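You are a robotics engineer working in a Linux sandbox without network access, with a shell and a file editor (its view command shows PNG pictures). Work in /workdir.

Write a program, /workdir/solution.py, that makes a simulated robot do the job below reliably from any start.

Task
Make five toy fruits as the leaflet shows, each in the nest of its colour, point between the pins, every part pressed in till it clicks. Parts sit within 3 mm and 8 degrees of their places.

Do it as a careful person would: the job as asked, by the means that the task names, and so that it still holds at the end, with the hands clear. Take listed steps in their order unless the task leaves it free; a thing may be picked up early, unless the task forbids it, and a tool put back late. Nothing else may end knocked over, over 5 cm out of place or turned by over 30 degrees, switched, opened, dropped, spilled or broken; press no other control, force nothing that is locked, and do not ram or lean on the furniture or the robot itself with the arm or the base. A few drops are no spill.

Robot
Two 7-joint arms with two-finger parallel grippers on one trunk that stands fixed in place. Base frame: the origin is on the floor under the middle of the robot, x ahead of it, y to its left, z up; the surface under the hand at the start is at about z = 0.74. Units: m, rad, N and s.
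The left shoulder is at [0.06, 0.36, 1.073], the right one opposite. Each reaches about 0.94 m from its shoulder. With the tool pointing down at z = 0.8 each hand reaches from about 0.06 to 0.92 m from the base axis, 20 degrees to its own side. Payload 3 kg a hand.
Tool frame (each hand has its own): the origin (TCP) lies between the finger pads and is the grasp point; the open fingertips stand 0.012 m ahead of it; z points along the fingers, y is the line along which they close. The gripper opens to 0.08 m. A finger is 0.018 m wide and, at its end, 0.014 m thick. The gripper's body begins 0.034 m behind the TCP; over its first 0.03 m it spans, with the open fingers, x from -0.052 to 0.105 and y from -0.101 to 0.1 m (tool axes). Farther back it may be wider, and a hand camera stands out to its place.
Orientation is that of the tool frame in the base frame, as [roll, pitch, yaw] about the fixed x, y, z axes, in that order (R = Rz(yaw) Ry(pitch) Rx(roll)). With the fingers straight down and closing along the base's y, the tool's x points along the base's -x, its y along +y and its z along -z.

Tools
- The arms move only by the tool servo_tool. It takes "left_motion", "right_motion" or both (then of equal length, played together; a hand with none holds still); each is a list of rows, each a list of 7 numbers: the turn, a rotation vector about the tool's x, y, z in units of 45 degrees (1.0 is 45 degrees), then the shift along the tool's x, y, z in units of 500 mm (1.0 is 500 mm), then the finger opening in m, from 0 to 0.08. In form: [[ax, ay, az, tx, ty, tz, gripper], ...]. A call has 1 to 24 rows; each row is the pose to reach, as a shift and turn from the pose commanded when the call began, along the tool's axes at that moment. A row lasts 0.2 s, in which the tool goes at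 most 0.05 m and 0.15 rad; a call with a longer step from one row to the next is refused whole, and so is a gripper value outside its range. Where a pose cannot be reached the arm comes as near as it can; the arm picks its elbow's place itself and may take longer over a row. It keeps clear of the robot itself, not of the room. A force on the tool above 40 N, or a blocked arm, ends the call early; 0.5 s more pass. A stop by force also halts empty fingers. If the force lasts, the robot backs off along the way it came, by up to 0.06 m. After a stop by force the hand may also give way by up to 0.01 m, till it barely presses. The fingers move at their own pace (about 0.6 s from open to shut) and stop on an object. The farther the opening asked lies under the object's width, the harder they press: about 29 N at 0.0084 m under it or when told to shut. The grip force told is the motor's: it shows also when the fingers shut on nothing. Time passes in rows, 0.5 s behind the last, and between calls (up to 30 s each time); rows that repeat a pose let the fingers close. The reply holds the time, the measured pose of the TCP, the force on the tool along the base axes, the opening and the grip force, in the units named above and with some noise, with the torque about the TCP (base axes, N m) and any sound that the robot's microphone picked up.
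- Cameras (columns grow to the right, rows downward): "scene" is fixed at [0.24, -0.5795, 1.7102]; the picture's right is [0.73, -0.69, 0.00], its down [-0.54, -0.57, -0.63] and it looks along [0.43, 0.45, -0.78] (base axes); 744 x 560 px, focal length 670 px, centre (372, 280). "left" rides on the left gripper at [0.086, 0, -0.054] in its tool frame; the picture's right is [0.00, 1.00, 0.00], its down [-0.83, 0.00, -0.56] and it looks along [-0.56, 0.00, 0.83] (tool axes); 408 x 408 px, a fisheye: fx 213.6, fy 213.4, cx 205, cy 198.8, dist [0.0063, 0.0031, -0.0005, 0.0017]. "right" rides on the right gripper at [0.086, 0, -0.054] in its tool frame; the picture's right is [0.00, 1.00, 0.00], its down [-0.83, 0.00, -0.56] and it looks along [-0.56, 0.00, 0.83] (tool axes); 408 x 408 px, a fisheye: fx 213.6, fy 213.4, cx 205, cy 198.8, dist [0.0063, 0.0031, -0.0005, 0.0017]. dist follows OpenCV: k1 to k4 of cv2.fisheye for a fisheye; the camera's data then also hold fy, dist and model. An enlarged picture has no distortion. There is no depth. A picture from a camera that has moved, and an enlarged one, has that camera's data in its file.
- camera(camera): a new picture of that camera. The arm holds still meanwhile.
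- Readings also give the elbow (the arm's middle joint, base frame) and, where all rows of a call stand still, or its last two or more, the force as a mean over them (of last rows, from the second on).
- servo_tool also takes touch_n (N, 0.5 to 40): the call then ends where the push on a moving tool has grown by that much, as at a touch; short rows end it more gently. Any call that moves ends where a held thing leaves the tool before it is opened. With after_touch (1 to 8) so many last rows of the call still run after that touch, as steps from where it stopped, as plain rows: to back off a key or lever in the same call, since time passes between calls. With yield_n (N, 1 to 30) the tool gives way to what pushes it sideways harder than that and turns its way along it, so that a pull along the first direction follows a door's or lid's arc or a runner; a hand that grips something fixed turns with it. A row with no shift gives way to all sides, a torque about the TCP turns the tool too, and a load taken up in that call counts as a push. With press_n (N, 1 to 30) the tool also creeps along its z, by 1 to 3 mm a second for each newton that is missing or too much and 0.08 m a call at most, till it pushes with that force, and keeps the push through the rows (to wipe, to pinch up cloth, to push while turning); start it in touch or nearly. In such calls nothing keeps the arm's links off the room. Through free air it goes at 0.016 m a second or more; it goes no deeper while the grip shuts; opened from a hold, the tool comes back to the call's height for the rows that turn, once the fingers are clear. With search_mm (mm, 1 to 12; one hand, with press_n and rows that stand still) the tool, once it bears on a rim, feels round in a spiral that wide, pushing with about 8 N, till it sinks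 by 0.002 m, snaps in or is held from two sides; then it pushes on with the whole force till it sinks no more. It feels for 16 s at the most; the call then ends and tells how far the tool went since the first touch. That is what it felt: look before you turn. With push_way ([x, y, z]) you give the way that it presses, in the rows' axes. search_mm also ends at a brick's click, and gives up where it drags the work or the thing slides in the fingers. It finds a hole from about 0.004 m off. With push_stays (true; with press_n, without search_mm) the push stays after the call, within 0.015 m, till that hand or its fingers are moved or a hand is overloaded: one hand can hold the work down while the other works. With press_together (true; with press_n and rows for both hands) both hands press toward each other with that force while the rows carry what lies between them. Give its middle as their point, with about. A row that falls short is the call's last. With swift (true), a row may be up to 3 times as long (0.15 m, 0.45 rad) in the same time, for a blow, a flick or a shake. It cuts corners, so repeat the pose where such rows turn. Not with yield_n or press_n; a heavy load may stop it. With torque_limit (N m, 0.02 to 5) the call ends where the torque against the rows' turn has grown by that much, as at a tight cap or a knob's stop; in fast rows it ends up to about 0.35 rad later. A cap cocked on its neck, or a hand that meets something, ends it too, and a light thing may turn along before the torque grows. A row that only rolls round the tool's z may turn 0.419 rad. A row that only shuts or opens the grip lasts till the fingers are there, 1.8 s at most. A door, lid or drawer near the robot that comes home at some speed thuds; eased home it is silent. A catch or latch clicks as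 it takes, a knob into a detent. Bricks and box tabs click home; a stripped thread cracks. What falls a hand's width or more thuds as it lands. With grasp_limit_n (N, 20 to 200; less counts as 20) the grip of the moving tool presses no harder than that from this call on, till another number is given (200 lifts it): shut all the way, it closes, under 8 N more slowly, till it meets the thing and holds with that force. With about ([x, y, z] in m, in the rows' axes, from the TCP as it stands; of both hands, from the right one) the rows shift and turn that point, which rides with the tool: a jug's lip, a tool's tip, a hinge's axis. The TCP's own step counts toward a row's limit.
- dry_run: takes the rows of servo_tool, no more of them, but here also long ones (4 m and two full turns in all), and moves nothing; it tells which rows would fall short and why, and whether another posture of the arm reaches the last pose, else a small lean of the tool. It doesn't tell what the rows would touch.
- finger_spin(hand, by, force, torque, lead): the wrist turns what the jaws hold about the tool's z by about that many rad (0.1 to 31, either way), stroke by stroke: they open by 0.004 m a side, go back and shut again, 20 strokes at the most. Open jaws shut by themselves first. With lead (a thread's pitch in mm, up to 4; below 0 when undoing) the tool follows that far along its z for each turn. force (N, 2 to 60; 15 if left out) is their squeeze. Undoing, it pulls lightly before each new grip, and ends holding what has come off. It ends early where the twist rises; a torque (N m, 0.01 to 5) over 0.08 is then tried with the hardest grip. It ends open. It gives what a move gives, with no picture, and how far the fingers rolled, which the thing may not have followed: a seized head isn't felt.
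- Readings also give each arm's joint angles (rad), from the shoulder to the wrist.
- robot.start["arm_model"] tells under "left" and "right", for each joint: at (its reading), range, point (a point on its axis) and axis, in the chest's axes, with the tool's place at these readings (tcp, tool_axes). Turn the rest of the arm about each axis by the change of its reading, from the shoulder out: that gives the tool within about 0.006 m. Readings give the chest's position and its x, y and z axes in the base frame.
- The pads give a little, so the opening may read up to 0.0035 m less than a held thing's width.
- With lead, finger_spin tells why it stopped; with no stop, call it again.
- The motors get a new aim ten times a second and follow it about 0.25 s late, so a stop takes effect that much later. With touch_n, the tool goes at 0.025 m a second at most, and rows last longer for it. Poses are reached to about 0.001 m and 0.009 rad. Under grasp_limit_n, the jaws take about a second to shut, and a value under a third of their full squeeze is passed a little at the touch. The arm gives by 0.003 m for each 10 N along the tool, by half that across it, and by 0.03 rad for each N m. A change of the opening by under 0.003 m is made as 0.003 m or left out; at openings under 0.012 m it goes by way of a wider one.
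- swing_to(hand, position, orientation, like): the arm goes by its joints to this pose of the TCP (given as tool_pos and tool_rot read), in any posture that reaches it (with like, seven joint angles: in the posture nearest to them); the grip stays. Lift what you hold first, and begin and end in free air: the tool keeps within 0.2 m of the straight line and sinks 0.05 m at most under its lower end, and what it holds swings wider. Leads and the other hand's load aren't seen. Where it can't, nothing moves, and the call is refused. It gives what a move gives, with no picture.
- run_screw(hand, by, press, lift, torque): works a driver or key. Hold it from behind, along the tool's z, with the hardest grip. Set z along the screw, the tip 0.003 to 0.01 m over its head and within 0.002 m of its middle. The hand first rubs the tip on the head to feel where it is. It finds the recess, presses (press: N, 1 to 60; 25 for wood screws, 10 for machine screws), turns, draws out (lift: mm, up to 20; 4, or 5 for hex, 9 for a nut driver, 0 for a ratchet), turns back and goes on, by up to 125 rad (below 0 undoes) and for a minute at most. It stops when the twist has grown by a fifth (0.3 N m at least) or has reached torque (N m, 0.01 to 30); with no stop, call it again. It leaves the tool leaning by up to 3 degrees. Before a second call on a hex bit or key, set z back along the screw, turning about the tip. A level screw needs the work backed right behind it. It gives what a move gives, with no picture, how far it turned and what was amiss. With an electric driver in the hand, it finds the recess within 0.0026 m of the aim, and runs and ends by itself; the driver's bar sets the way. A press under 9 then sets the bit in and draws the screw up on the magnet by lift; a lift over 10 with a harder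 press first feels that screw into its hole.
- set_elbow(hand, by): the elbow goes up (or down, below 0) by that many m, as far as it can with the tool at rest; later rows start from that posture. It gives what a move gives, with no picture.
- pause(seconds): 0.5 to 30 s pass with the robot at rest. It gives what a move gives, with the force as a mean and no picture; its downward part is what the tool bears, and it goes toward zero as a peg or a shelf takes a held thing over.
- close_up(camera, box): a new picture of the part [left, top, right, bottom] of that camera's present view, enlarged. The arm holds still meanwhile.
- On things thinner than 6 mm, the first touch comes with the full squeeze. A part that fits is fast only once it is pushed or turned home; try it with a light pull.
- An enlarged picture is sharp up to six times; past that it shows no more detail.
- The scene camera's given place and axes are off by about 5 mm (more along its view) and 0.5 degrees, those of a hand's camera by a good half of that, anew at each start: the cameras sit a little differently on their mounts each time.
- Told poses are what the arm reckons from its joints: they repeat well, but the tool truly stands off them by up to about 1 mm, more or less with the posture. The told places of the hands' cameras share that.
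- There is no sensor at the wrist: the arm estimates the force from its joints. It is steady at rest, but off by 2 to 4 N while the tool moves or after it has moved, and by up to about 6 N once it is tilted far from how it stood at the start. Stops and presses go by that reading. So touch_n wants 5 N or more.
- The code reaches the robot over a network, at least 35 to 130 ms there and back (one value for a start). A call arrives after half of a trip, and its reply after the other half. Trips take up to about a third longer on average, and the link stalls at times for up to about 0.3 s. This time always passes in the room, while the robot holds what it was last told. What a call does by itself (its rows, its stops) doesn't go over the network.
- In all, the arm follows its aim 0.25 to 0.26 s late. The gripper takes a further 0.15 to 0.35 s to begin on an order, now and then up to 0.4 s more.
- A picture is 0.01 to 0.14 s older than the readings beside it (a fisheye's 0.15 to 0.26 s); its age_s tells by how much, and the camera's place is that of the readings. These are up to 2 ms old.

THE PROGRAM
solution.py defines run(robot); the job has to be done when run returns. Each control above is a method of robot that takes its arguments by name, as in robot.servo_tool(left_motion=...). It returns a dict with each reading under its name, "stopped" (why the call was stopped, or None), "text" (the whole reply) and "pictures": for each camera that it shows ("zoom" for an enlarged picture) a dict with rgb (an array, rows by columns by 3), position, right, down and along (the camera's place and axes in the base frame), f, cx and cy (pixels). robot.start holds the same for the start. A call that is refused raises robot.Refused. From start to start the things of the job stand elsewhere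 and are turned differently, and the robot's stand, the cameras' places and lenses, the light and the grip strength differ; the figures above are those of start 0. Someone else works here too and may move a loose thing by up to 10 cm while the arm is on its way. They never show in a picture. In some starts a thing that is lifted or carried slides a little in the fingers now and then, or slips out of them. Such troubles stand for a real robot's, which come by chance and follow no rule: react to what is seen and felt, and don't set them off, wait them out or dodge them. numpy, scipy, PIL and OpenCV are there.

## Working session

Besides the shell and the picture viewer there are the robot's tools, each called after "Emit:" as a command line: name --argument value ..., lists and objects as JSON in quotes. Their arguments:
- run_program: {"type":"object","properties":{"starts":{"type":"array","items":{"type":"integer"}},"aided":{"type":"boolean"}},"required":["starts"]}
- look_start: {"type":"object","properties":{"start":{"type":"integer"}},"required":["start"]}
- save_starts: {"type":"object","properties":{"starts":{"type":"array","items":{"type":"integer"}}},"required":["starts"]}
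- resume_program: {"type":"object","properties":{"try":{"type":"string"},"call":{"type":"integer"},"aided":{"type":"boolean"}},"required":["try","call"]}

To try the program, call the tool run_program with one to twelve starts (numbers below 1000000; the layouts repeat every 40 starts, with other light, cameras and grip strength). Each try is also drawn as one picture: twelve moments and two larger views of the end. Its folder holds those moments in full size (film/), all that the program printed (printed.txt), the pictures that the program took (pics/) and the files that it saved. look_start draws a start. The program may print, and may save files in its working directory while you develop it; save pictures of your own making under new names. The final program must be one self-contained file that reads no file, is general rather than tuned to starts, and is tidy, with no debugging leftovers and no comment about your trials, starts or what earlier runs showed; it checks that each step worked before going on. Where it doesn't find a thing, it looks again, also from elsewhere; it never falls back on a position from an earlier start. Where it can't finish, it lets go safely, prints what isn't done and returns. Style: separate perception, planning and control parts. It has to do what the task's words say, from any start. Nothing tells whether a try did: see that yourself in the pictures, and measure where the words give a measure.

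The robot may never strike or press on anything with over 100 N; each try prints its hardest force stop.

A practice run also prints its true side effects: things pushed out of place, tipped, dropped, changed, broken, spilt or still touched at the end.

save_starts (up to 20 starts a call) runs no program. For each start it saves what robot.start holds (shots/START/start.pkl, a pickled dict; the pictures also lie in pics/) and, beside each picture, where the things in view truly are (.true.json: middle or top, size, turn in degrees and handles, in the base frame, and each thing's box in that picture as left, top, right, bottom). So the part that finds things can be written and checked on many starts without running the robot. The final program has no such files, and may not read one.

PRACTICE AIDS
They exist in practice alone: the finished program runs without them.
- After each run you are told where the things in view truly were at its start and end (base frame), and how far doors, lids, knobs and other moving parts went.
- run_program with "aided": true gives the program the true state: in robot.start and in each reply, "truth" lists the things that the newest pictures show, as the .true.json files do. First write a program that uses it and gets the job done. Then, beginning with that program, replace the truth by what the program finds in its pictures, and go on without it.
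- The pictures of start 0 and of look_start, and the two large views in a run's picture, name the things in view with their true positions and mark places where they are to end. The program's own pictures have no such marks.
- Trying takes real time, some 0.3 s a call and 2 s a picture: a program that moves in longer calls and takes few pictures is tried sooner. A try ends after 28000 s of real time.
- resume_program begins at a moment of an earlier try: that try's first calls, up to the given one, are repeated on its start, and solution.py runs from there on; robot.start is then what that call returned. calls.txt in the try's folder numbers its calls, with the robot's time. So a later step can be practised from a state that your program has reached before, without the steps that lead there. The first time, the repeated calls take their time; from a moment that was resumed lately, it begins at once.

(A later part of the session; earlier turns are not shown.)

```bash
cd /workdir && wc -l src/*.py && cat src/p0_head.py src/p1_models.py
```

```text
   77 src/p0_head.py
   77 src/p1_models.py
  339 src/p2_vision.py
  317 src/p3_plan.py
  127 src/p4_control.py
  312 src/p5_job.py
 1249 total
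"""Assemble five toy fruits (back shell, leaf sprig, face shell) in the nests of a jig.

The file has three parts. Perception fits shape models to the pictures of the hand
cameras, planning chooses arms and grasps, and control carries the steps out and checks
them. Poses are 4 x 4 matrices in the base frame; lengths are in m, angles in degrees.
"""
import itertools
from dataclasses import dataclass

import cv2
import numpy as np
from scipy.ndimage import gaussian_filter1d
from scipy.optimize import least_squares, linear_sum_assignment
from scipy.spatial import cKDTree
from scipy.spatial.transform import Rotation

MM = 0.001


# ---------------------------------------------------------------------------------------
# Geometry
# ---------------------------------------------------------------------------------------

def rigid(position=(0, 0, 0), rotation=np.eye(3)):
    pose = np.eye(4)
    pose[:3, :3], pose[:3, 3] = rotation, position
    return pose


def shift(x=0.0, y=0.0, z=0.0):
    return rigid((x, y, z))


def turn(axis, degrees):
    return rigid(rotation=Rotation.from_euler(axis, degrees, degrees=True).as_matrix())


def twist(six):
    """The pose for a shift in mm followed by a rotation vector in degrees."""
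    return rigid(six[:3] * MM, cv2.Rodrigues(np.radians(six[3:]))[0])


def inverse(pose):
    return rigid(-pose[:3, 3] @ pose[:3, :3], pose[:3, :3].T)


def transform(pose, points):
    return points @ pose[:3, :3].T + pose[:3, 3]


def rotation_vector(pose):
    return Rotation.from_matrix(pose[:3, :3]).as_rotvec(degrees=True)


def distance(a, b):
    return np.linalg.norm(a[:3, 3] - b[:3, 3])


def angle(a, b):
    return np.linalg.norm(rotation_vector(inverse(a) @ b))


def heading(pose):
    return np.degrees(np.arctan2(pose[1, 0], pose[0, 0]))


def lean(pose):
    """How far the pose's z axis is off the upward vertical."""
    return np.degrees(np.arccos(np.clip(pose[2, 2], -1, 1)))


def unit(vectors):
    return vectors / (np.linalg.norm(vectors, axis=-1, keepdims=True) + 1e-12)


def grid(*axes):
    return np.stack(np.meshgrid(*axes, indexing="ij"), -1).reshape(-1, len(axes))


# ---------------------------------------------------------------------------------------
# Shapes of the parts, the jig and the hand
#
# A part's frame has x toward the fruit's point and z up as the part lies in the finished
# fruit. A shell's origin is the middle of its round rim; a sprig's lies between its stems.
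# ---------------------------------------------------------------------------------------

SHELL_RADIUS = 17.1 * MM
TABLE_Z = 0.74
LABEL_Z = TABLE_Z + 12 * MM
PART_Z = TABLE_Z + 20 * MM
WORK_X, WORK_Y = (0.3, 1.0), (-0.7, 0.5)
LEAFLET_SIZE, LEAFLET_LEAN = (0.42, 0.3), 28.5
NEST_PITCH = 62 * MM
NEST_FROM_LABEL = shift(44.5 * MM, 0, 18 * MM)
SEAT_ON_BACK = {"sprig": shift(-19.4 * MM, 0, 1 * MM), "face": shift(0, 0, 1.3 * MM)}

HAND_DOWN = turn("y", 180)
CAMERA_MOUNT = shift(0.086, 0, -0.054) @ turn("y", -34.2) @ turn("z", 90)
FINGERTIP = 12 * MM


def shell_points(hollow_up):
    """Surface points of a half shell: a sphere drawn out to a point, with two notches."""
    def profile(azimuth):
        cone = np.arccos(17 / 23.8)
        flank = 17 / np.cos(np.clip(cone - np.abs(azimuth), 0, None))
        return np.minimum(flank, 23.2)

    along, around = grid(np.radians(np.arange(0, 180.1, 0.75)),
                         np.radians(np.arange(0, 180.1, 1.0))).T
    rim = np.c_[np.cos(along), np.sin(along)] * profile(along)[:, None]
    points = np.c_[rim[:, 0], rim[:, 1] * np.cos(around), rim[:, 1] * np.sin(around)]
    edge = points[points[:, 2] < 1e-6]
    rings = [edge * (1 - inset / 17) for inset in np.linspace(0, 2, 7)]
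    if hollow_up:
        points[:, 2] = np.minimum(points[:, 2], 15.7)
        rings += [edge * (1 - inset / 17) - [0, 0, lip]
                  for inset, lip in grid([0.8, 1.4, 2.0], [0.4, 0.8])]
    else:
        groove = 0.64 * np.exp(-(points[:, 1] / 1.9) ** 2) * np.clip(points[:, 2] / 5, 0, 1)
        points *= (1 - groove / 17)[:, None]
    points = np.vstack([points] + rings)

    sin, cos = np.sin(np.radians(24)), np.cos(np.radians(24))
    across = np.abs(points[:, 1]) * cos + points[:, 0] * sin
    depth = np.maximum(points[:, 2], 0) + 1e-3
    widen = np.maximum(3.4 / np.hypot(across, depth) - 1, 0) * (points[:, 0] < 0)
    points += widen[:, None] * np.c_[across * sin, across * cos * np.sign(points[:, 1]),
                                     depth * (points[:, 2] >= 0)]
    return points * [1, 1, -1 if hollow_up else 1] * SHELL_RADIUS / 17


def sprig_points():
    """Surface points of a sprig: a U-shaped stalk with a leaf at each end."""
    knots = np.array([[9.43, 0, 3.3], [9.09, 3.03, 3.22], [6.98, 5.59, 2.71], [1.79, 7.88, 2.01]])
    x, y, radius = (np.interp(np.linspace(0, 3, 60), range(4), k) for k in knots.T)
    tangent = unit(gaussian_filter1d(np.c_[x, y], 5, axis=0, order=1, mode="nearest"))
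    tangent[0] = 0, 1
    ring = np.linspace(0, 2 * np.pi, 100, endpoint=False)[:, None]
    stalk = np.stack([x + radius * tangent[:, 1] * np.cos(ring),
                      y - radius * tangent[:, 0] * np.cos(ring), radius * np.sin(ring)], -1)

    t = np.linspace(0, 1, 90)
    width = np.interp(t, np.linspace(0, 1, 8), [1.89, 3.8, 5.07, 5.46, 4.9, 3.57, 1.9, 0.15])
    root, tip = np.r_[knots[3, :2], 0], np.array([-14.33, 19.82, -0.29])
    side = unit(np.cross(tip - root, [0, 0, 1]))
    leaf = root + t[:, None] * (tip - root) + (width * np.cos(ring))[..., None] * side
    leaf[..., 2] += 5.4 * t * (1 - t) + 1.46 * np.sqrt(width / 5) * np.sin(ring)
    half = np.vstack([stalk.reshape(-1, 3), leaf.reshape(-1, 3)])
    return np.vstack([half, half * [1, -1, 1]]) * MM


def thin_out(points, spacing):
    return points[np.unique(np.round(points / spacing), axis=0, return_index=True)[1]]
```

```bash
cd /workdir && cat src/p2_vision.py
```

```text
# ---------------------------------------------------------------------------------------
# Perception
# ---------------------------------------------------------------------------------------

# Hue, its half range and the least saturation of each colour, after white balance.
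COLOURS = {"red": (1.5, 12, 0.44), "orange": (23.5, 8.5, 0.45), "yellow": (51.5, 10.5, 0.45),
           "green": (82, 17, 0.36), "leaf": (130, 25, 0.28), "purple": (271, 24, 0.3)}
FRUIT_COLOURS = [colour for colour in COLOURS if colour != "leaf"]


def ramp(values, middle, width):
    return np.clip(0.5 + (values - middle) / width, 0, 1).astype(np.float32)


def sample(image, pixels):
    pixels = pixels.astype(np.float32)
    return cv2.remap(image, pixels[..., 0], pixels[..., 1], cv2.INTER_LINEAR)


def white_balance(rgb):
    """The tint of the palest things in a picture."""
    pixels = cv2.blur(rgb, (3, 3)).reshape(-1, 3).astype(np.float32)
    paleness = pixels.min(1)
    low, high = np.percentile(paleness, [88, 98])
    white = pixels[(paleness >= low) & (paleness <= high)].mean(0)
    return white / white.mean()


class View:
    """An enlarged picture with the pose of the camera that took it."""

    def __init__(self, picture, pose, white):
        self.pose = pose
        self.focal = picture["f"]
        self.centre = np.array([picture["cx"], picture["cy"]]) - 0.5
        self.image = cv2.GaussianBlur(picture["rgb"].astype(np.float32), (0, 0), 0.7) / white
        self.size = np.array(self.image.shape[1::-1])
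        self.hsv = cv2.cvtColor(cv2.GaussianBlur(self.image, (0, 0), 0.8) + 2, cv2.COLOR_RGB2HSV)

    def project(self, points):
        local = transform(inverse(self.pose), points)
        return local[..., :2] / np.maximum(local[..., 2:], MM) * self.focal + self.centre

    def ray(self, pixel):
        """Direction through a pixel, of unit depth."""
        return self.pose[:3, :3] @ np.r_[(pixel - self.centre) / self.focal, 1]

    def depth(self, point):
        return (point - self.pose[:3, 3]) @ self.pose[:3, 2]

    def scale(self, point):
        """Pixels per m at a point."""
        return self.focal / max(self.depth(point), 0.01)

    def shows(self, pixels, margin=6):
        return np.all((pixels > margin) & (pixels < self.size - margin), axis=-1)

    def likeness(self, colour):
        """How much each pixel is of a named colour, of any colour, or dark: 0 to 1."""
        hue, saturation, value = np.moveaxis(self.hsv, -1, 0)
        if colour == "dark":
            return ramp(-np.log(value + 10), -4.4, 1.3)
        if colour == "any":
            return ramp(saturation, 0.28, 0.25)
        middle, half_range, least = COLOURS[colour]
        off = np.abs((hue - middle + 180) % 360 - 180)
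        return ramp(-off, -half_range, 6) * ramp(saturation, least, 0.3)


class Wire:
    """Straight edges, given in mm, with the thing to the left of each as it is seen."""

    def __init__(self, edges):
        start, end = np.moveaxis(np.array(edges, float) * MM, 1, 0)
        self.points = np.vstack([start + t * (end - start) for t in np.linspace(0.1, 0.9, 9)])
        self.tangents = np.tile(unit(end - start), (9, 1))

    def outline(self, view, pose):
        ahead, here = (view.project(transform(pose, self.points + step * self.tangents))
                       for step in (0.1 * MM, 0))
        return self.points, unit(ahead - here) @ [[0, 1], [-1, 0]]


class Solid:
    """A dense cloud of surface points whose silhouette is matched with pictures."""

    def __init__(self, points):
        self.points = thin_out(points, 0.2 * MM)
        self.coarse = thin_out(points, 0.8 * MM)
        self.sparse = thin_out(points, 3.5 * MM)

    def outline(self, view, pose):
        """The points that lie on the silhouette, and its outward normals there."""
        pixels = view.project(transform(pose, self.points))
        cell = 0.35 * MM * view.scale(pose[:3, 3])
        corner = pixels.min(0) - 4 * cell
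        cells = np.clip(np.rint((pixels - corner) / cell), 0, 600).astype(int)
        mask = fill(cells, cells.max(0) + 5)
        contour = max(cv2.findContours(mask, cv2.RETR_EXTERNAL, cv2.CHAIN_APPROX_NONE)[0], key=len)
        contour = contour[:, 0].astype(float)
        tangents = gaussian_filter1d(contour, 2.0, axis=0, order=1, mode="wrap")[::2]
        normals = unit(tangents) @ [[0, 1], [-1, 0]]
        inner = cv2.erode(mask, np.ones((5, 5), np.uint8))
        outer = np.flatnonzero(inner[cells[:, 1], cells[:, 0]] == 0)
        nearest = cKDTree(pixels[outer]).query(corner + (contour[::2] + 2.5 * normals) * cell)[1]
        return self.points[outer[nearest]], normals


def fill(cells, size):
    """A mask of the given size that covers the cells and the gaps between them."""
    cells = cells[np.all((cells >= 0) & (cells < size), axis=1)]
    mask = np.zeros(size[::-1], np.uint8)
    mask[cells[:, 1], cells[:, 0]] = 1
    return cv2.morphologyEx(mask, cv2.MORPH_CLOSE, np.ones((3, 3), np.uint8))


SHAPES = {"back": Solid(shell_points(True)), "face": Solid(shell_points(False)),
          "sprig": Solid(sprig_points())}


def find_edges(view, likeness, pixels, normals, span):
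    """Distance along each normal to the edge where the colour ends, and whether one is there."""
    steps = np.arange(-span - 6, span + 6.01, 0.5)
    lines = pixels[:, None] + normals[:, None] * steps[:, None]
    contrast = np.linalg.norm(gaussian_filter1d(sample(view.image, lines), 1.5, 1, 1), axis=2)
    fading = -gaussian_filter1d(sample(likeness, lines), 5, 1, 1)
    peak = (contrast * np.maximum(fading, 0))[:, 12:-12].argmax(1) + 12
    rows = np.arange(len(pixels))
    around = np.arange(-1, 2)
    for _ in range(4):
        climb = contrast[rows[:, None], peak[:, None] + around].argmax(1) - 1
        peak = peak + climb
    before, top, after = contrast[rows[:, None], peak[:, None] + around].T
    fine = np.clip(0.5 * (before - after) / np.minimum(before - 2 * top + after, -1e-6), -0.5, 0.5)
    return steps[peak] + 0.5 * fine, fading[rows, peak] > 0.01


@dataclass
class Fit:
    pose: np.ndarray
    quality: float      # share of the model's outline that lies on an edge of the picture


def fit_outline(views, shape, colour, guess, spread, search=2.5, visible=None):
    """Refine a pose until the shape's outline lies on the edges of the colour.

    spread says how far the pose may stray from the guess (mm and degrees, along the guess's
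    own axes), search how far off the edges may lie at first (mm). visible picks the model
    points that nothing hides.
    """
    likenesses = [view.likeness(colour) for view in views]
    change = np.zeros(6)
    for reach in (search, search / 2, 0.8, 0.5, 0.5):
        pose, matches, expected = guess @ twist(change), [], 0
        for view, likeness in zip(views, likenesses):
            points, normals = shape.outline(view, pose)
            pixels = view.project(transform(pose, points))
            per_mm = view.scale(transform(pose, points.mean(0))) * MM
            offsets, found = find_edges(view, likeness, pixels, normals, max(2.5, reach * per_mm))
            seen = view.shows(pixels) & (True if visible is None else visible(points))
            found &= seen
            expected += seen.sum()
            edges = pixels + normals * offsets[:, None]
            matches.append((view, points[found], normals[found] / max(per_mm, 4), edges[found]))

        def misfit(six):
            moved = guess @ twist(six)
            return np.concatenate([((view.project(transform(moved, points)) - edges) * normals).sum(1)
                                   for view, points, normals, edges in matches])

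        width = max(0.12, reach / 5)
        change = least_squares(lambda six: np.r_[robust(misfit(six), width), 0.3 * six / spread],
                               change, method="lm", max_nfev=60).x
    return Fit(guess @ twist(change), np.sum(np.abs(misfit(change)) < 0.25) / max(expected, 40))


def robust(residuals, width):
    """Residuals whose squares sum to the Cauchy loss."""
    return np.sign(residuals) * width * np.sqrt(np.log1p((residuals / width) ** 2))


def rough_poses(view, shape, colour, guesses, within, count=3):
    """Slide each guess across the picture to where it covers the colour best; return the best few."""
    cell = MM * view.scale(guesses[0][:3, 3])
    likeness = cv2.resize(view.likeness(colour), None, fx=1 / cell, fy=1 / cell,
                          interpolation=cv2.INTER_AREA)
    likeness = np.pad(likeness, 40)
    spots = np.stack(np.meshgrid(*(np.arange(n) for n in likeness.shape[::-1])), -1) - 40
    spots = (spots + 0.5) * cell - 0.5
    ranked = []
    for guess in guesses:
        origin = view.project(guess[:3, 3])
        pixels = view.project(transform(guess, shape.coarse))
        inside = fill(np.rint((pixels - origin) / cell).astype(int) + 35, np.array([71, 71]))
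        band = cv2.dilate(inside, np.ones((7, 7), np.uint8)) - inside
        inside = cv2.erode(inside, cv2.getStructuringElement(cv2.MORPH_CROSS, (3, 3)))
        kernel = inside / max(inside.sum(), 1) - 0.6 * band / max(band.sum(), 1)
        score = cv2.filter2D(likeness, -1, kernel.astype(np.float32))
        score[np.linalg.norm(spots - origin, axis=-1) > within / MM * cell] = -1
        best = np.unravel_index(score.argmax(), score.shape)
        place = view.pose[:3, 3] + view.ray(spots[best]) * view.depth(guess[:3, 3])
        ranked.append((score[best], rigid(place, guess[:3, :3])))
    chosen = []
    for score, pose in sorted(ranked, key=lambda entry: -entry[0]):
        if score > 0.3 and len(chosen) < count and all(angle(pose, c) > 18 for c in chosen):
            chosen.append(pose)
    return chosen


def find_part(view, kind, colour, guesses, within, spread=(8, 8, 8, 6, 6, 15), visible=None):
    """The best fit of a part near any of the guesses; its quality is 0 if nothing is there."""
    best = Fit(guesses[0], 0.0)
    for _ in range(2):
        guesses = [rigid(best.pose[:3, 3], guess[:3, :3]) for guess in guesses]
        for pose in rough_poses(view, SHAPES[kind], colour, guesses, within):
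            fit = fit_outline([view], SHAPES[kind], colour, pose, np.array(spread), visible=visible)
            best = max(best, fit, key=lambda f: f.quality)
        if not 0.3 < best.quality < 0.85:
            break
    return best


def looks_hollow(view, pose):
    """Whether a shell turns its inside, with the rib and posts, toward the camera."""
    per_mm = MM * view.scale(pose[:3, 3])
    steps = np.arange(-10, 10.1, 0.5)
    pixels = view.project(pose[:3, 3]) + grid(steps, steps).reshape(len(steps), -1, 2) * per_mm
    shade = np.log(cv2.GaussianBlur(view.hsv[..., 2], (0, 0), 0.3 * per_mm) + 10)
    return np.mean(np.hypot(*np.gradient(sample(shade, pixels)))) > 0.034


def around(pose, pitches, yaws):
    """A pose and its neighbours, turned about its own y and z axes."""
    return [pose] + [pose @ turn("y", pitch) @ turn("z", yaw) for pitch in pitches for yaw in yaws]


def coloured_spots(view, colour):
    """Places just above the table where a picture shows a good patch of a colour."""
    per_m = view.focal * -view.ray(view.size / 2)[2] / (view.pose[2, 3] - PART_Z)
    mask = (view.likeness(colour) > 0.6).astype(np.uint8)
    mask = cv2.morphologyEx(mask, cv2.MORPH_OPEN, np.ones((3, 3), np.uint8))
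    merged = cv2.dilate(mask, np.ones((int(10 * MM * per_m),) * 2, np.uint8))
    count, labels = cv2.connectedComponents(merged)
    spots = []
    for label in range(1, count):
        pixels = np.argwhere((labels == label) & (mask > 0))[:, ::-1]
        ray = view.ray(pixels.mean(0))
        if len(pixels) > (8 * MM * per_m) ** 2 and ray[2] < -0.3:
            spots.append(view.pose[:3, 3] + ray * (PART_Z - view.pose[2, 3]) / ray[2])
    return spots


def identify(view, colour, spot):
    """Kind and fit of a part that lies level near a spot, taking it to be the right way up."""
    if colour == "leaf":
        kinds = ["sprig"]
    else:
        kinds = ["back" if looks_hollow(view, rigid(spot)) else "face"]
    level = [rigid(spot) @ turn("z", yaw) for yaw in range(0, 360, 10)]
    return kinds[0], find_part(view, kinds[0], colour, level, 0.025)


def calibrate_mount(views, opening):
    """The camera's true pose on the hand, from pictures of both pads given in the tool's frame."""
    edges = np.array([[(6.65, 2, 11.72), (6.65, 7.5, 11.72)], [(9.15, 9.3, 10), (9.15, 9.3, -4)],
                      [(8, 7.92, -5.75), (-8, 7.92, -5.75)], [(-8.44, 6.5, -5.33), (-8.44, 1.5, -5.33)]])
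    edges[..., 1] += opening / 2 / MM
    edges = np.vstack([edges[:, ::-1], edges * [1, -1, 1]]) * MM
    pads = Wire(transform(inverse(CAMERA_MOUNT), edges) / MM)
    fit = Fit(CAMERA_MOUNT, 0.0)
    for search in (8, 2):
        fit = fit_outline(views, pads, "dark", fit.pose, np.array([9, 9, 9, 0.4, 0.4, 0.4]), search)
    return Fit(CAMERA_MOUNT @ inverse(fit.pose) @ CAMERA_MOUNT, fit.quality)


LABEL_OFFSETS = [(2 - index) * NEST_PITCH for index in range(5)]
LABEL_CORNERS = np.array([(-4.5, -20, 0), (-4.5, 20, 0), (4.5, 20, 0), (4.5, -20, 0)])
LABELS = Wire([(LABEL_CORNERS[[k, k - 1]] + [0, offset / MM, 0])
               for offset in LABEL_OFFSETS for k in range(4)])


def rough_jig(views):
    """Pose of the middle label: where five coloured bars stand in a row on a grey plate."""
    cell = 2 * MM
    xs, ys = np.arange(*WORK_X, cell), np.arange(*WORK_Y, cell)
    plane = grid(xs, ys, [LABEL_Z]).reshape(len(xs), len(ys), 3)
    total, weight = np.zeros((2, len(xs), len(ys)), np.float32)
    for view in views:
        pixels = view.project(plane)
        total += sample(view.likeness("any"), pixels) * view.shows(pixels)
        weight += view.shows(pixels)
    coloured = total / np.maximum(weight, 1)
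    offsets = grid(np.arange(-40, 41), np.arange(-80, 81), [0]).reshape(81, 161, 3) * cell
    best = (-1, None)
    for yaw in range(-21, 22, 3):
        x, y, _ = np.moveaxis(transform(turn("z", -yaw), offsets), -1, 0)
        from_label = np.abs(y[..., None] - LABEL_OFFSETS).min(-1)
        bars = (np.abs(x) < 4 * MM) & (from_label < 19 * MM)
        plate = (np.abs(x - 10 * MM) < 14 * MM) & (from_label < 31 * MM) & ~bars
        score = cv2.filter2D(coloured, -1, (bars / bars.sum() - plate / plate.sum()).astype(np.float32))
        place = plane[np.unravel_index(score.argmax(), score.shape)]
        best = max(best, (score.max(), rigid(place) @ turn("z", yaw)), key=lambda entry: entry[0])
    return best[1]


def fit_jig(view, guess, search):
    return fit_outline([view], LABELS, "any", guess, np.array([5, 5, 2, 0.05, 0.05, search / 3]), search)


def label_colours(view, jig):
    """The colour of each label, from left to right."""
    bar = grid(np.linspace(-2, 2, 3), np.linspace(-15, 15, 7), [0])[None] * MM
    return [max(FRUIT_COLOURS, key=lambda colour: sample(
        view.likeness(colour), view.project(transform(jig @ shift(y=offset), bar))).mean())
        for offset in LABEL_OFFSETS]


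def find_leaflet(views):
    """Pose of the middle of the leaflet's foot: the leaning plane on which two pictures agree."""
    cell = 5 * MM
    heights, ys = np.arange(0.02, 0.2, cell), np.arange(-0.65, 0.5, cell)
    sheet = grid(heights, ys, [0]).reshape(len(heights), len(ys), 3)[..., ::-1]
    shades = [np.log(cv2.GaussianBlur(view.image.mean(-1), (0, 0), 1.5) + 10) for view in views]
    width = int(LEAFLET_SIZE[0] / cell)
    best = (-1, None)
    for foot, yaw in grid(np.arange(0.6, 1.15, cell), np.arange(-24, 25, 2)):
        pose = shift(foot, 0, TABLE_Z) @ turn("z", yaw)
        points = transform(pose @ turn("y", LEAFLET_LEAN), sheet)
        slopes = []
        for view, shade in zip(views, shades):
            pixels = view.project(points)
            slope = np.gradient(sample(shade, pixels), axis=1) * view.shows(pixels)
            slopes.append(slope / np.sqrt(cv2.blur(slope ** 2, (5, 5)) + 1e-4))
        agreement = np.convolve((slopes[0] * slopes[1]).mean(0), np.ones(width) / width, "same")
        best = max(best, (agreement.max(), pose @ shift(y=ys[agreement.argmax()])),
                   key=lambda entry: entry[0])
    return Fit(best[1], best[0])
```

```bash
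cd /workdir && cat src/p3_plan.py src/p4_control.py
```

```text
# ---------------------------------------------------------------------------------------
# Planning
# ---------------------------------------------------------------------------------------

@dataclass(eq=False)
class Part:
    kind: str
    colour: str
    pose: np.ndarray = None         # where it was last seen or left
    missing: bool = True
    seated: bool = False
    pressed: bool = False           # pressed in vain since it was last laid down

    def __str__(self):
        return "sprig" if self.kind == "sprig" else f"{self.colour} {self.kind} shell"


class Nest:
    def __init__(self, colour, offset):
        self.colour, self.offset = colour, offset
        self.parts = {}


class World:
    """What is known of the table and the things on it."""

    def __init__(self):
        self.jig = None
        self.leaflet = None
        self.nests = []
        self.holders = []           # poses in which the parts were first seen
        self.parts = [Part(kind, colour) for colour in FRUIT_COLOURS for kind in ("back", "face")]
        self.parts += [Part("sprig", "leaf") for _ in FRUIT_COLOURS]

    def loose(self, colour):
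        return [part for part in self.parts if part.colour == colour and not part.seated]

    def seat(self, kind, nest):
        if kind == "back":
            return self.jig @ shift(y=nest.offset) @ NEST_FROM_LABEL
        return nest.parts["back"].pose @ SEAT_ON_BACK[kind]

    def floor(self, point):
        """Height of the table or of the jig's plate under a point."""
        x, y, _ = transform(inverse(self.jig), point)
        return LABEL_Z if -0.02 < x < 0.09 and abs(y) < 0.17 else TABLE_Z

    def may_lie_at(self, spot, colour):
        """Whether a patch of colour could be a loose part, rather than a label or a print."""
        if not (WORK_X[0] < spot[0] < WORK_X[1] and WORK_Y[0] < spot[1] < WORK_Y[1]):
            return False
        if self.leaflet is not None:
            x, y, _ = transform(inverse(self.leaflet), spot)
            return x < 0 or abs(y) > LEAFLET_SIZE[0]
        return True

    def assign(self, colour, sightings):
        """Match what was seen of a colour with its loose parts."""
        parts = self.loose(colour)
        seated = [part for part in self.parts if part.colour == colour and part.seated]
        sightings = [(kind, fit) for kind, fit in sightings if not any(
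            part.kind == kind and distance(part.pose, fit.pose) < 6 * MM for part in seated)]
        costs = np.array([[0.08 * (part.kind != kind) - 0.01 * fit.quality
                           + (0.1 if part.pose is None else min(distance(part.pose, fit.pose), 0.1))
                           for kind, fit in sightings] for part in parts]).reshape(len(parts), -1)
        for part in parts:
            part.missing = True
        for row, column in zip(*linear_sum_assignment(costs)):
            part, (kind, fit) = parts[row], sightings[column]
            part.pose = fit.pose if part.kind == kind else fit.pose @ turn("x", 180)
            part.missing = False

    def obstacles(self, without=()):
        """A point cloud of everything that the hand should not touch, the table apart."""
        clouds = [transform(part.pose, SHAPES[part.kind].sparse) for part in self.parts
                  if not part.missing and part not in without]
        clouds += [transform(pose, grid([0], [0], [0, 0.006, 0.012])) for kind, pose in self.holders
                   if kind == "face" and all(distance(pose, p.pose) > 0.01 for p in without)]
        if self.jig is not None:
            clouds.append(transform(self.jig, JIG_POINTS))
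        if self.leaflet is not None:
            clouds.append(transform(self.leaflet @ turn("y", LEAFLET_LEAN), LEAFLET_POINTS))
        return np.vstack(clouds + [np.zeros((1, 3))])


def jig_points():
    ring = np.radians(np.arange(0, 360, 15))
    nest = np.vstack([np.c_[17 * np.cos(ring), 17 * np.sin(ring), np.full(len(ring), -9)],
                      grid([19.6], [-10.5, 10.5], [-2])]) * MM
    plate = grid(np.arange(-0.008, 0.08, 0.007), np.arange(-0.16, 0.161, 0.008), [0])
    return np.vstack([plate] + [transform(shift(y=offset) @ NEST_FROM_LABEL, nest)
                                for offset in LABEL_OFFSETS])


JIG_POINTS = jig_points()
LEAFLET_POINTS = grid([-0.005], np.linspace(-0.56, 0.56, 25) * LEAFLET_SIZE[0],
                      np.linspace(0, LEAFLET_SIZE[1], 16))


def hand_boxes(opening):
    """Fingers, body, camera and wrist as boxes (pose, half sizes) in the tool's frame."""
    boxes = [(shift(0, 0, -0.067), (0.030, 0.104, 0.036)),
             (shift(-0.038, 0, -0.075), (0.017, 0.025, 0.032)),
             (CAMERA_MOUNT @ shift(z=-0.014), (0.025, 0.025, 0.018)),
             (shift(0, 0, -0.2), (0.055, 0.055, 0.11))]
    for side in (-1, 1):
        boxes += [(shift(0, side * (opening / 2 + 0.007), 0.003), (0.0085, 0.007, 0.009)),
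                  (shift(0, side * (opening / 2 + 0.011), -0.007) @ turn("x", side * 27)
                   @ shift(z=-0.012), (0.0105, 0.0045, 0.014))]
    return boxes


def clearance(tool, opening, obstacles):
    """The least gap between the hand and the obstacles or the table."""
    gaps = []
    for pose, half in hand_boxes(opening):
        pose = tool @ pose
        outside = np.abs(transform(inverse(pose), obstacles)) - half
        gaps.append(np.min(np.linalg.norm(np.maximum(outside, 0), axis=1)
                           + np.minimum(outside.max(1), 0)))
        gaps.append(pose[2, 3] - np.abs(pose[2, :3]) @ half - TABLE_Z + 2 * MM)
    return min(gaps)


class Arm:
    """The reach of one arm and the range of its last joint, from the robot's own model."""

    def __init__(self, start, side):
        model = start["arm_model"][side]
        chest = rigid(start["chest position"], np.array(start["chest axes"]).T)
        joints = transform(chest, np.array(model["point"]))
        tool = chest @ rigid(model["tcp"], np.array(model["tool_axes"]).T)
        self.side = side
        self.shoulder = joints[1]
        self.length = np.linalg.norm(joints[3] - joints[1]) + np.linalg.norm(joints[5] - joints[3])
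        wrist = transform(inverse(tool), joints[5])
        self.wrist_aside, self.wrist_back = np.hypot(*wrist[:2]), wrist[2]
        self.middle_yaw = 0
        sense = np.sign(model["axis"][6][2])
        self.middle_yaw = (self.yaw(tool) - self.bearing(tool)
                           + sense * np.degrees(np.mean(model["range"][6]) - model["at"][6]))
        self.yaw_range = np.degrees(np.ptp(model["range"][6])) / 2 - 10

    def bearing(self, tool):
        x, y, _ = tool[:3, 3] - self.shoulder
        return np.degrees(np.arctan2(y, x))

    def yaw(self, tool):
        """The tool's turn about the vertical, unwound the way the wrist has to make it."""
        x, y, z, w = Rotation.from_matrix((tool @ HAND_DOWN)[:3, :3]).as_quat()
        middle = self.bearing(tool) + self.middle_yaw
        return middle + (np.degrees(2 * np.arctan2(z, w)) - middle + 180) % 360 - 180

    def reserve(self, tool):
        """How much farther the arm could stretch; below 0 if it cannot take the pose."""
        if abs(self.yaw(tool) - self.bearing(tool) - self.middle_yaw) > self.yaw_range:
            return -1.0
        x, y, z = transform(inverse(tool), self.shoulder)
        return self.length - np.hypot(np.hypot(x, y) - self.wrist_aside, z - self.wrist_back)

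    def between(self, start, end):
        """Poses from start to end, a row apart, easing in and out."""
        yaws = self.yaw(start), self.yaw(end)
        first, last = (turn("z", -yaw) @ pose for yaw, pose in zip(yaws, (start, end)))
        swing = rotation_vector(inverse(first) @ last)
        rows = max(distance(start, end) / 0.03, (abs(yaws[1] - yaws[0]) + np.linalg.norm(swing)) / 5.4)
        shares = np.linspace(0, 1, int(rows) + 2)[1:]
        return [rigid(start[:3, 3] + s * (end - start)[:3, 3],
                      (turn("z", yaws[0] + s * (yaws[1] - yaws[0])) @ first
                       @ twist(np.r_[0, 0, 0, s * swing]))[:3, :3])
                for s in shares ** 2 * (3 - 2 * shares)]


TRAVEL_Z = TABLE_Z + 0.09
LOOK_DISTANCE = 0.058


def look_pose(tool, point):
    """The tool, turned as given, stood back so that its camera sees a point past the fingers."""
    return rigid(point, tool[:3, :3]) @ shift(z=-LOOK_DISTANCE)


def route(arm, start, end, opening, obstacles):
    """Corners of a way over the things on the table, drawn back from whatever is in the way."""
    if distance(start, end) < 0.02 and angle(start, end) < 15:
        return [end]
    best = (-np.inf, None)
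    for back, extra in sorted(itertools.product((0, 0.05, 0.1, 0.2), (0, 0.03, 0.07)), key=sum):
        over = [shift(z=max(0, TRAVEL_Z + extra - pose[2, 3])) @ pose for pose in (start, end)]
        corners = [start, over[0], shift(-back) @ over[0], shift(-back) @ over[1], over[1], end]
        corners = [b for a, b in zip(corners, corners[1:]) if not np.allclose(a, b)]
        poses = [pose for a, b in zip([start] + corners, corners) for pose in arm.between(a, b)
                 if min(distance(pose, start), distance(pose, end)) > 0.015
                 or min(angle(pose, start), angle(pose, end)) > 10]
        gap = min((min(clearance(pose, opening, obstacles), 3 * arm.reserve(pose) + 0.01)
                   for pose in poses), default=1)
        if gap > 0.012:
            return corners
        best = max(best, (gap, corners), key=lambda entry: entry[0])
    return best[1]


@dataclass(frozen=True)
class Hold:
    """How a kind of part is gripped: across its width, the pads bearing on a line through point."""
    point: np.ndarray
    depth: float                    # where that line lies along the fingers, from the TCP
    opening: float                  # to come over the part and to let it go
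    azimuths: tuple                 # turns about the part's z that still meet its round flanks


HOLDS = {"back": Hold(shift(), 6.5 * MM, 0.043, (0, -12, 12, -22, 22, -38, 38)),
         "face": Hold(shift(z=MM), 10 * MM, 0.044, (0, -10, 10, -18, 18, -38, 38)),
         "sprig": Hold(shift(-10 * MM, 0, 0.5 * MM), 7 * MM, 0.05, (0,))}


@dataclass(frozen=True)
class Grasp:
    side: str
    azimuth: float
    pitch: float
    flipped: bool

    def tool(self, part, pose, floor=0.0):
        """The tool's pose on a part that lies at pose, with the fingertips clear of the floor."""
        hold = HOLDS[part.kind]
        tool = (pose @ turn("z", self.azimuth) @ hold.point @ turn("y", self.pitch)
                @ turn("z", 180 * self.flipped) @ HAND_DOWN @ shift(z=-hold.depth))
        tips = transform(tool, grid([-0.007, 0.007], [-0.03, 0.03], [FINGERTIP]))
        return tool @ shift(z=-np.clip(floor + 0.7 * MM - tips[:, 2].min(), 0, 5 * MM))


@dataclass
class Transfer:
    grasp: Grasp
    goal: np.ndarray                # of the part
    final: bool                     # the goal is its seat, not a stop on the table
    cost: float


def tool_lean(tool):
    return 180 - lean(tool)


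def reach_cost(arm, tool):
    reserve = arm.reserve(tool)
    return np.inf if reserve < 2 * MM else max(0, 0.02 - reserve) / MM * 2.5


def crowding_cost(tool, opening, obstacles):
    gap = min(clearance(tool, opening, obstacles),
              clearance(tool @ shift(z=-LOOK_DISTANCE), opening, obstacles))
    return np.inf if gap < -4 * MM else max(0, 2.5 * MM - gap) / MM * 15


def rest_poses(world, part):
    """Poses for a part on a free place of the table in front of the jig, with their costs."""
    others = [pose for _, pose in world.holders]
    others += [other.pose for other in world.parts if other is not part and not other.missing]
    places = [world.jig @ shift(x, y) for x, y in grid([-0.1, -0.14, -0.18], np.linspace(-0.1, 0.2, 7))]
    place = min(places, key=lambda place: abs(place[1, 3]) + 0.5 * distance(place, world.jig)
                + 10 * max(0, 0.13 - min(distance(place, pose) for pose in others)))
    place[2, 3] = TABLE_Z - SHAPES[part.kind].coarse[:, 2].min()
    return [(abs(yaw) / 6, place @ turn("z", yaw)) for yaw in range(-150, 181, 30)]


def plan_transfer(world, arms, part, nest, active, failed):
    """The cheapest way to take a part to its seat, or else to the table for a new grip."""
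    hold = HOLDS[part.kind]
    floor = world.floor(part.pose[:3, 3])
    seat = world.seat(part.kind, nest)
    rests = rest_poses(world, part)
    rested = distance(part.pose, rests[0][1]) < 0.02 and lean(part.pose) < 10
    goals = [(0, seat, True)] + [(cost + (500 if rested else 45), pose, False) for cost, pose in rests]
    options = []
    for choice in itertools.product(arms, hold.azimuths, range(-180, 180, 5), (False, True)):
        grasp = Grasp(*choice)
        arm = arms[grasp.side]
        if (part.pose[2, :3] @ (turn("z", grasp.azimuth) @ turn("y", grasp.pitch))[:3, 2]) < 0.6:
            continue
        pick = grasp.tool(part, part.pose, floor)
        pick_cost = (reach_cost(arm, pick) + 0.4 * tool_lean(pick) + 0.3 * abs(grasp.azimuth)
                     + 60 * abs(pick[2, 1]) + 4 * (grasp.side != active) + 25 * failed.count(grasp))
        if pick_cost == np.inf:
            continue
        for goal_cost, goal, final in goals:
            if final and (abs(grasp.azimuth) > 25 or abs(grasp.pitch) > 40):
                continue
            place = goal @ inverse(part.pose) @ pick
            cost = pick_cost + goal_cost + reach_cost(arm, place)
            cost += 0.8 * tool_lean(place) + 12 * grasp.flipped if final else 0.2 * tool_lean(place)
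            if cost < np.inf and tool_lean(place) < 55:
                options.append((Transfer(grasp, goal, final, cost), pick, place))

    at_pick = world.obstacles([part] + [other for other in nest.parts.values()
                                        if distance(part.pose, seat) < 0.01])
    at_goal = world.obstacles([part, *nest.parts.values()])
    best = None
    for option, pick, place in sorted(options, key=lambda entry: entry[0].cost):
        if best is not None and option.cost >= best.cost:
            break
        option.cost += crowding_cost(pick, hold.opening, at_pick)
        if option.cost < (np.inf if best is None else best.cost):
            option.cost += crowding_cost(place, hold.opening, at_goal)
        if option.cost < (np.inf if best is None else best.cost):
            best = option
    return best


def lies_in_place(part, seat):
    """Whether a loose part lies on its seat so well that a push will take it home."""
    off = inverse(seat) @ part.pose
    x, y, z = off[:3, 3] / MM
    return (np.hypot(x, y) < 2.2 and -2 < z < 4 and lean(off) < (4 if part.kind == "sprig" else 7)
            and abs(heading(off)) < 5)


# ---------------------------------------------------------------------------------------
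# Control
# ---------------------------------------------------------------------------------------

class Trouble(Exception):
    """A step did not work out; the job looks again and tries anew."""


class Link:
    """Calls to the robot, with its latest readings and a count of the clicks heard."""

    def __init__(self, robot):
        self.robot = robot
        self.readings = robot.start
        self.clicks = 0

    def call(self, name, **arguments):
        try:
            reply = getattr(self.robot, name)(**arguments)
        except self.robot.Refused as refusal:
            raise Trouble(f"{name} was refused: {refusal}") from refusal
        if "left_tool_pos" in reply:
            self.readings = reply
        self.clicks += sum(line.startswith("heard") and ("snap" in line or "click" in line)
                           for line in reply["text"].splitlines())
        return reply


class Hand:
    """One gripper with its camera."""

    def __init__(self, link, side):
        self.link, self.side = link, side
        self.arm = Arm(link.robot.start, side)
        self.jaws = float(np.clip(self.opening, 0, 0.08))
        self.mount = CAMERA_MOUNT
        self.white = np.ones(3, np.float32)
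        self.load = None

    @property
    def pose(self):
        readings = self.link.readings
        return rigid(readings[self.side + "_tool_pos"],
                     Rotation.from_euler("xyz", readings[self.side + "_tool_rot"]).as_matrix())

    @property
    def opening(self):
        return self.link.readings[self.side + "_opening"]

    def play(self, steps, **options):
        """Play rows given as poses in the tool's present frame; return why they stopped, if so."""
        rows = [[*map(float, np.r_[rotation_vector(step) / 45, step[:3, 3] / 0.5]), self.jaws]
                for step in steps]
        return self.link.call("servo_tool", **{self.side + "_motion": rows}, **options)["stopped"]

    def follow(self, poses):
        poses = poses + poses[-1:] * 2
        for first in range(0, len(poses), 16):
            here = inverse(self.pose)
            stopped = self.play([here @ pose for pose in poses[first:first + 16]])
            if self.load is not None and self.opening < 0.012:
                raise Trouble(f"the {self.load} slipped out of the fingers")
            if stopped:
                raise Trouble(f"the {self.side} arm stopped: {stopped}")

    def move(self, *corners, exact=False):
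        """Go by straight lines; an exact move then takes out what the arm fell short by."""
        legs = zip((self.pose,) + corners, corners)
        self.follow([pose for start, end in legs for pose in self.arm.between(start, end)])
        goal = corners[-1]
        for _ in range(2):
            if distance(self.pose, goal) > (0.35 * MM if exact else 5 * MM):
                self.follow(self.arm.between(self.pose, goal))
        if distance(self.pose, goal) > (2.5 * MM if exact else 20 * MM):
            raise Trouble(f"the {self.side} arm fell short")

    def feel_toward(self, goal, force=8):
        """Go slowly toward a pose until it is reached or the hand touches something."""
        here = inverse(self.pose)
        steps = [here @ pose for pose in self.arm.between(self.pose, goal)]
        return bool(self.play(steps + steps[-1:], touch_n=force))

    def rise(self, height):
        self.move(shift(z=height) @ self.pose)

    def set_jaws(self, opening):
        if opening > 0:
            self.load = None
        if opening != self.jaws:
            self.jaws = opening
            self.play([np.eye(4)] * 3)

    def push_down(self, force):
        """Push straight down with a force; return whether something clicked home."""
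        clicks = self.link.clicks
        down = [float(-component) for component in self.pose[2, :3]]
        self.play([np.eye(4)] * 10, press_n=force, push_way=down)
        return self.link.clicks > clicks

    def look(self, point, radius):
        """An enlarged picture of what lies within a radius of a point."""
        camera = self.pose @ self.mount
        lens = self.link.robot.start["pictures"][self.side]
        size = np.array(lens["rgb"].shape[1::-1])
        local = transform(inverse(camera), point)
        off_axis = np.arctan2(np.hypot(*local[:2]), local[2])
        middle = unit(local[:2]) * off_axis * lens["f"] + [lens["cx"], lens["cy"]]
        half = np.clip(np.arctan(radius / np.linalg.norm(local)) * lens["f"], 30, 140)
        middle = np.clip(middle, half, size - half)
        box = [int(round(value)) for value in (*(middle - half), *(middle + half))]
        picture = self.link.call("close_up", camera=self.side, box=box)["pictures"]["zoom"]
        return View(picture, camera, self.white)

    def calibrate(self):
        """Learn the camera's tint and, from the pads that it sees, its true place on the hand."""
        picture = self.link.call("camera", camera=self.side)["pictures"][self.side]
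        self.white = white_balance(picture["rgb"][40:230, 60:350])
        views = [self.look(transform(self.pose, np.array([0, side * (self.opening / 2 + 0.005), 0.003])),
                           0.02) for side in (-1, 1)]
        for view in views:
            view.pose = CAMERA_MOUNT
        fit = calibrate_mount(views, self.opening)
        if fit.quality > 0.6:
            self.mount = fit.pose
        return fit.quality > 0.6
```

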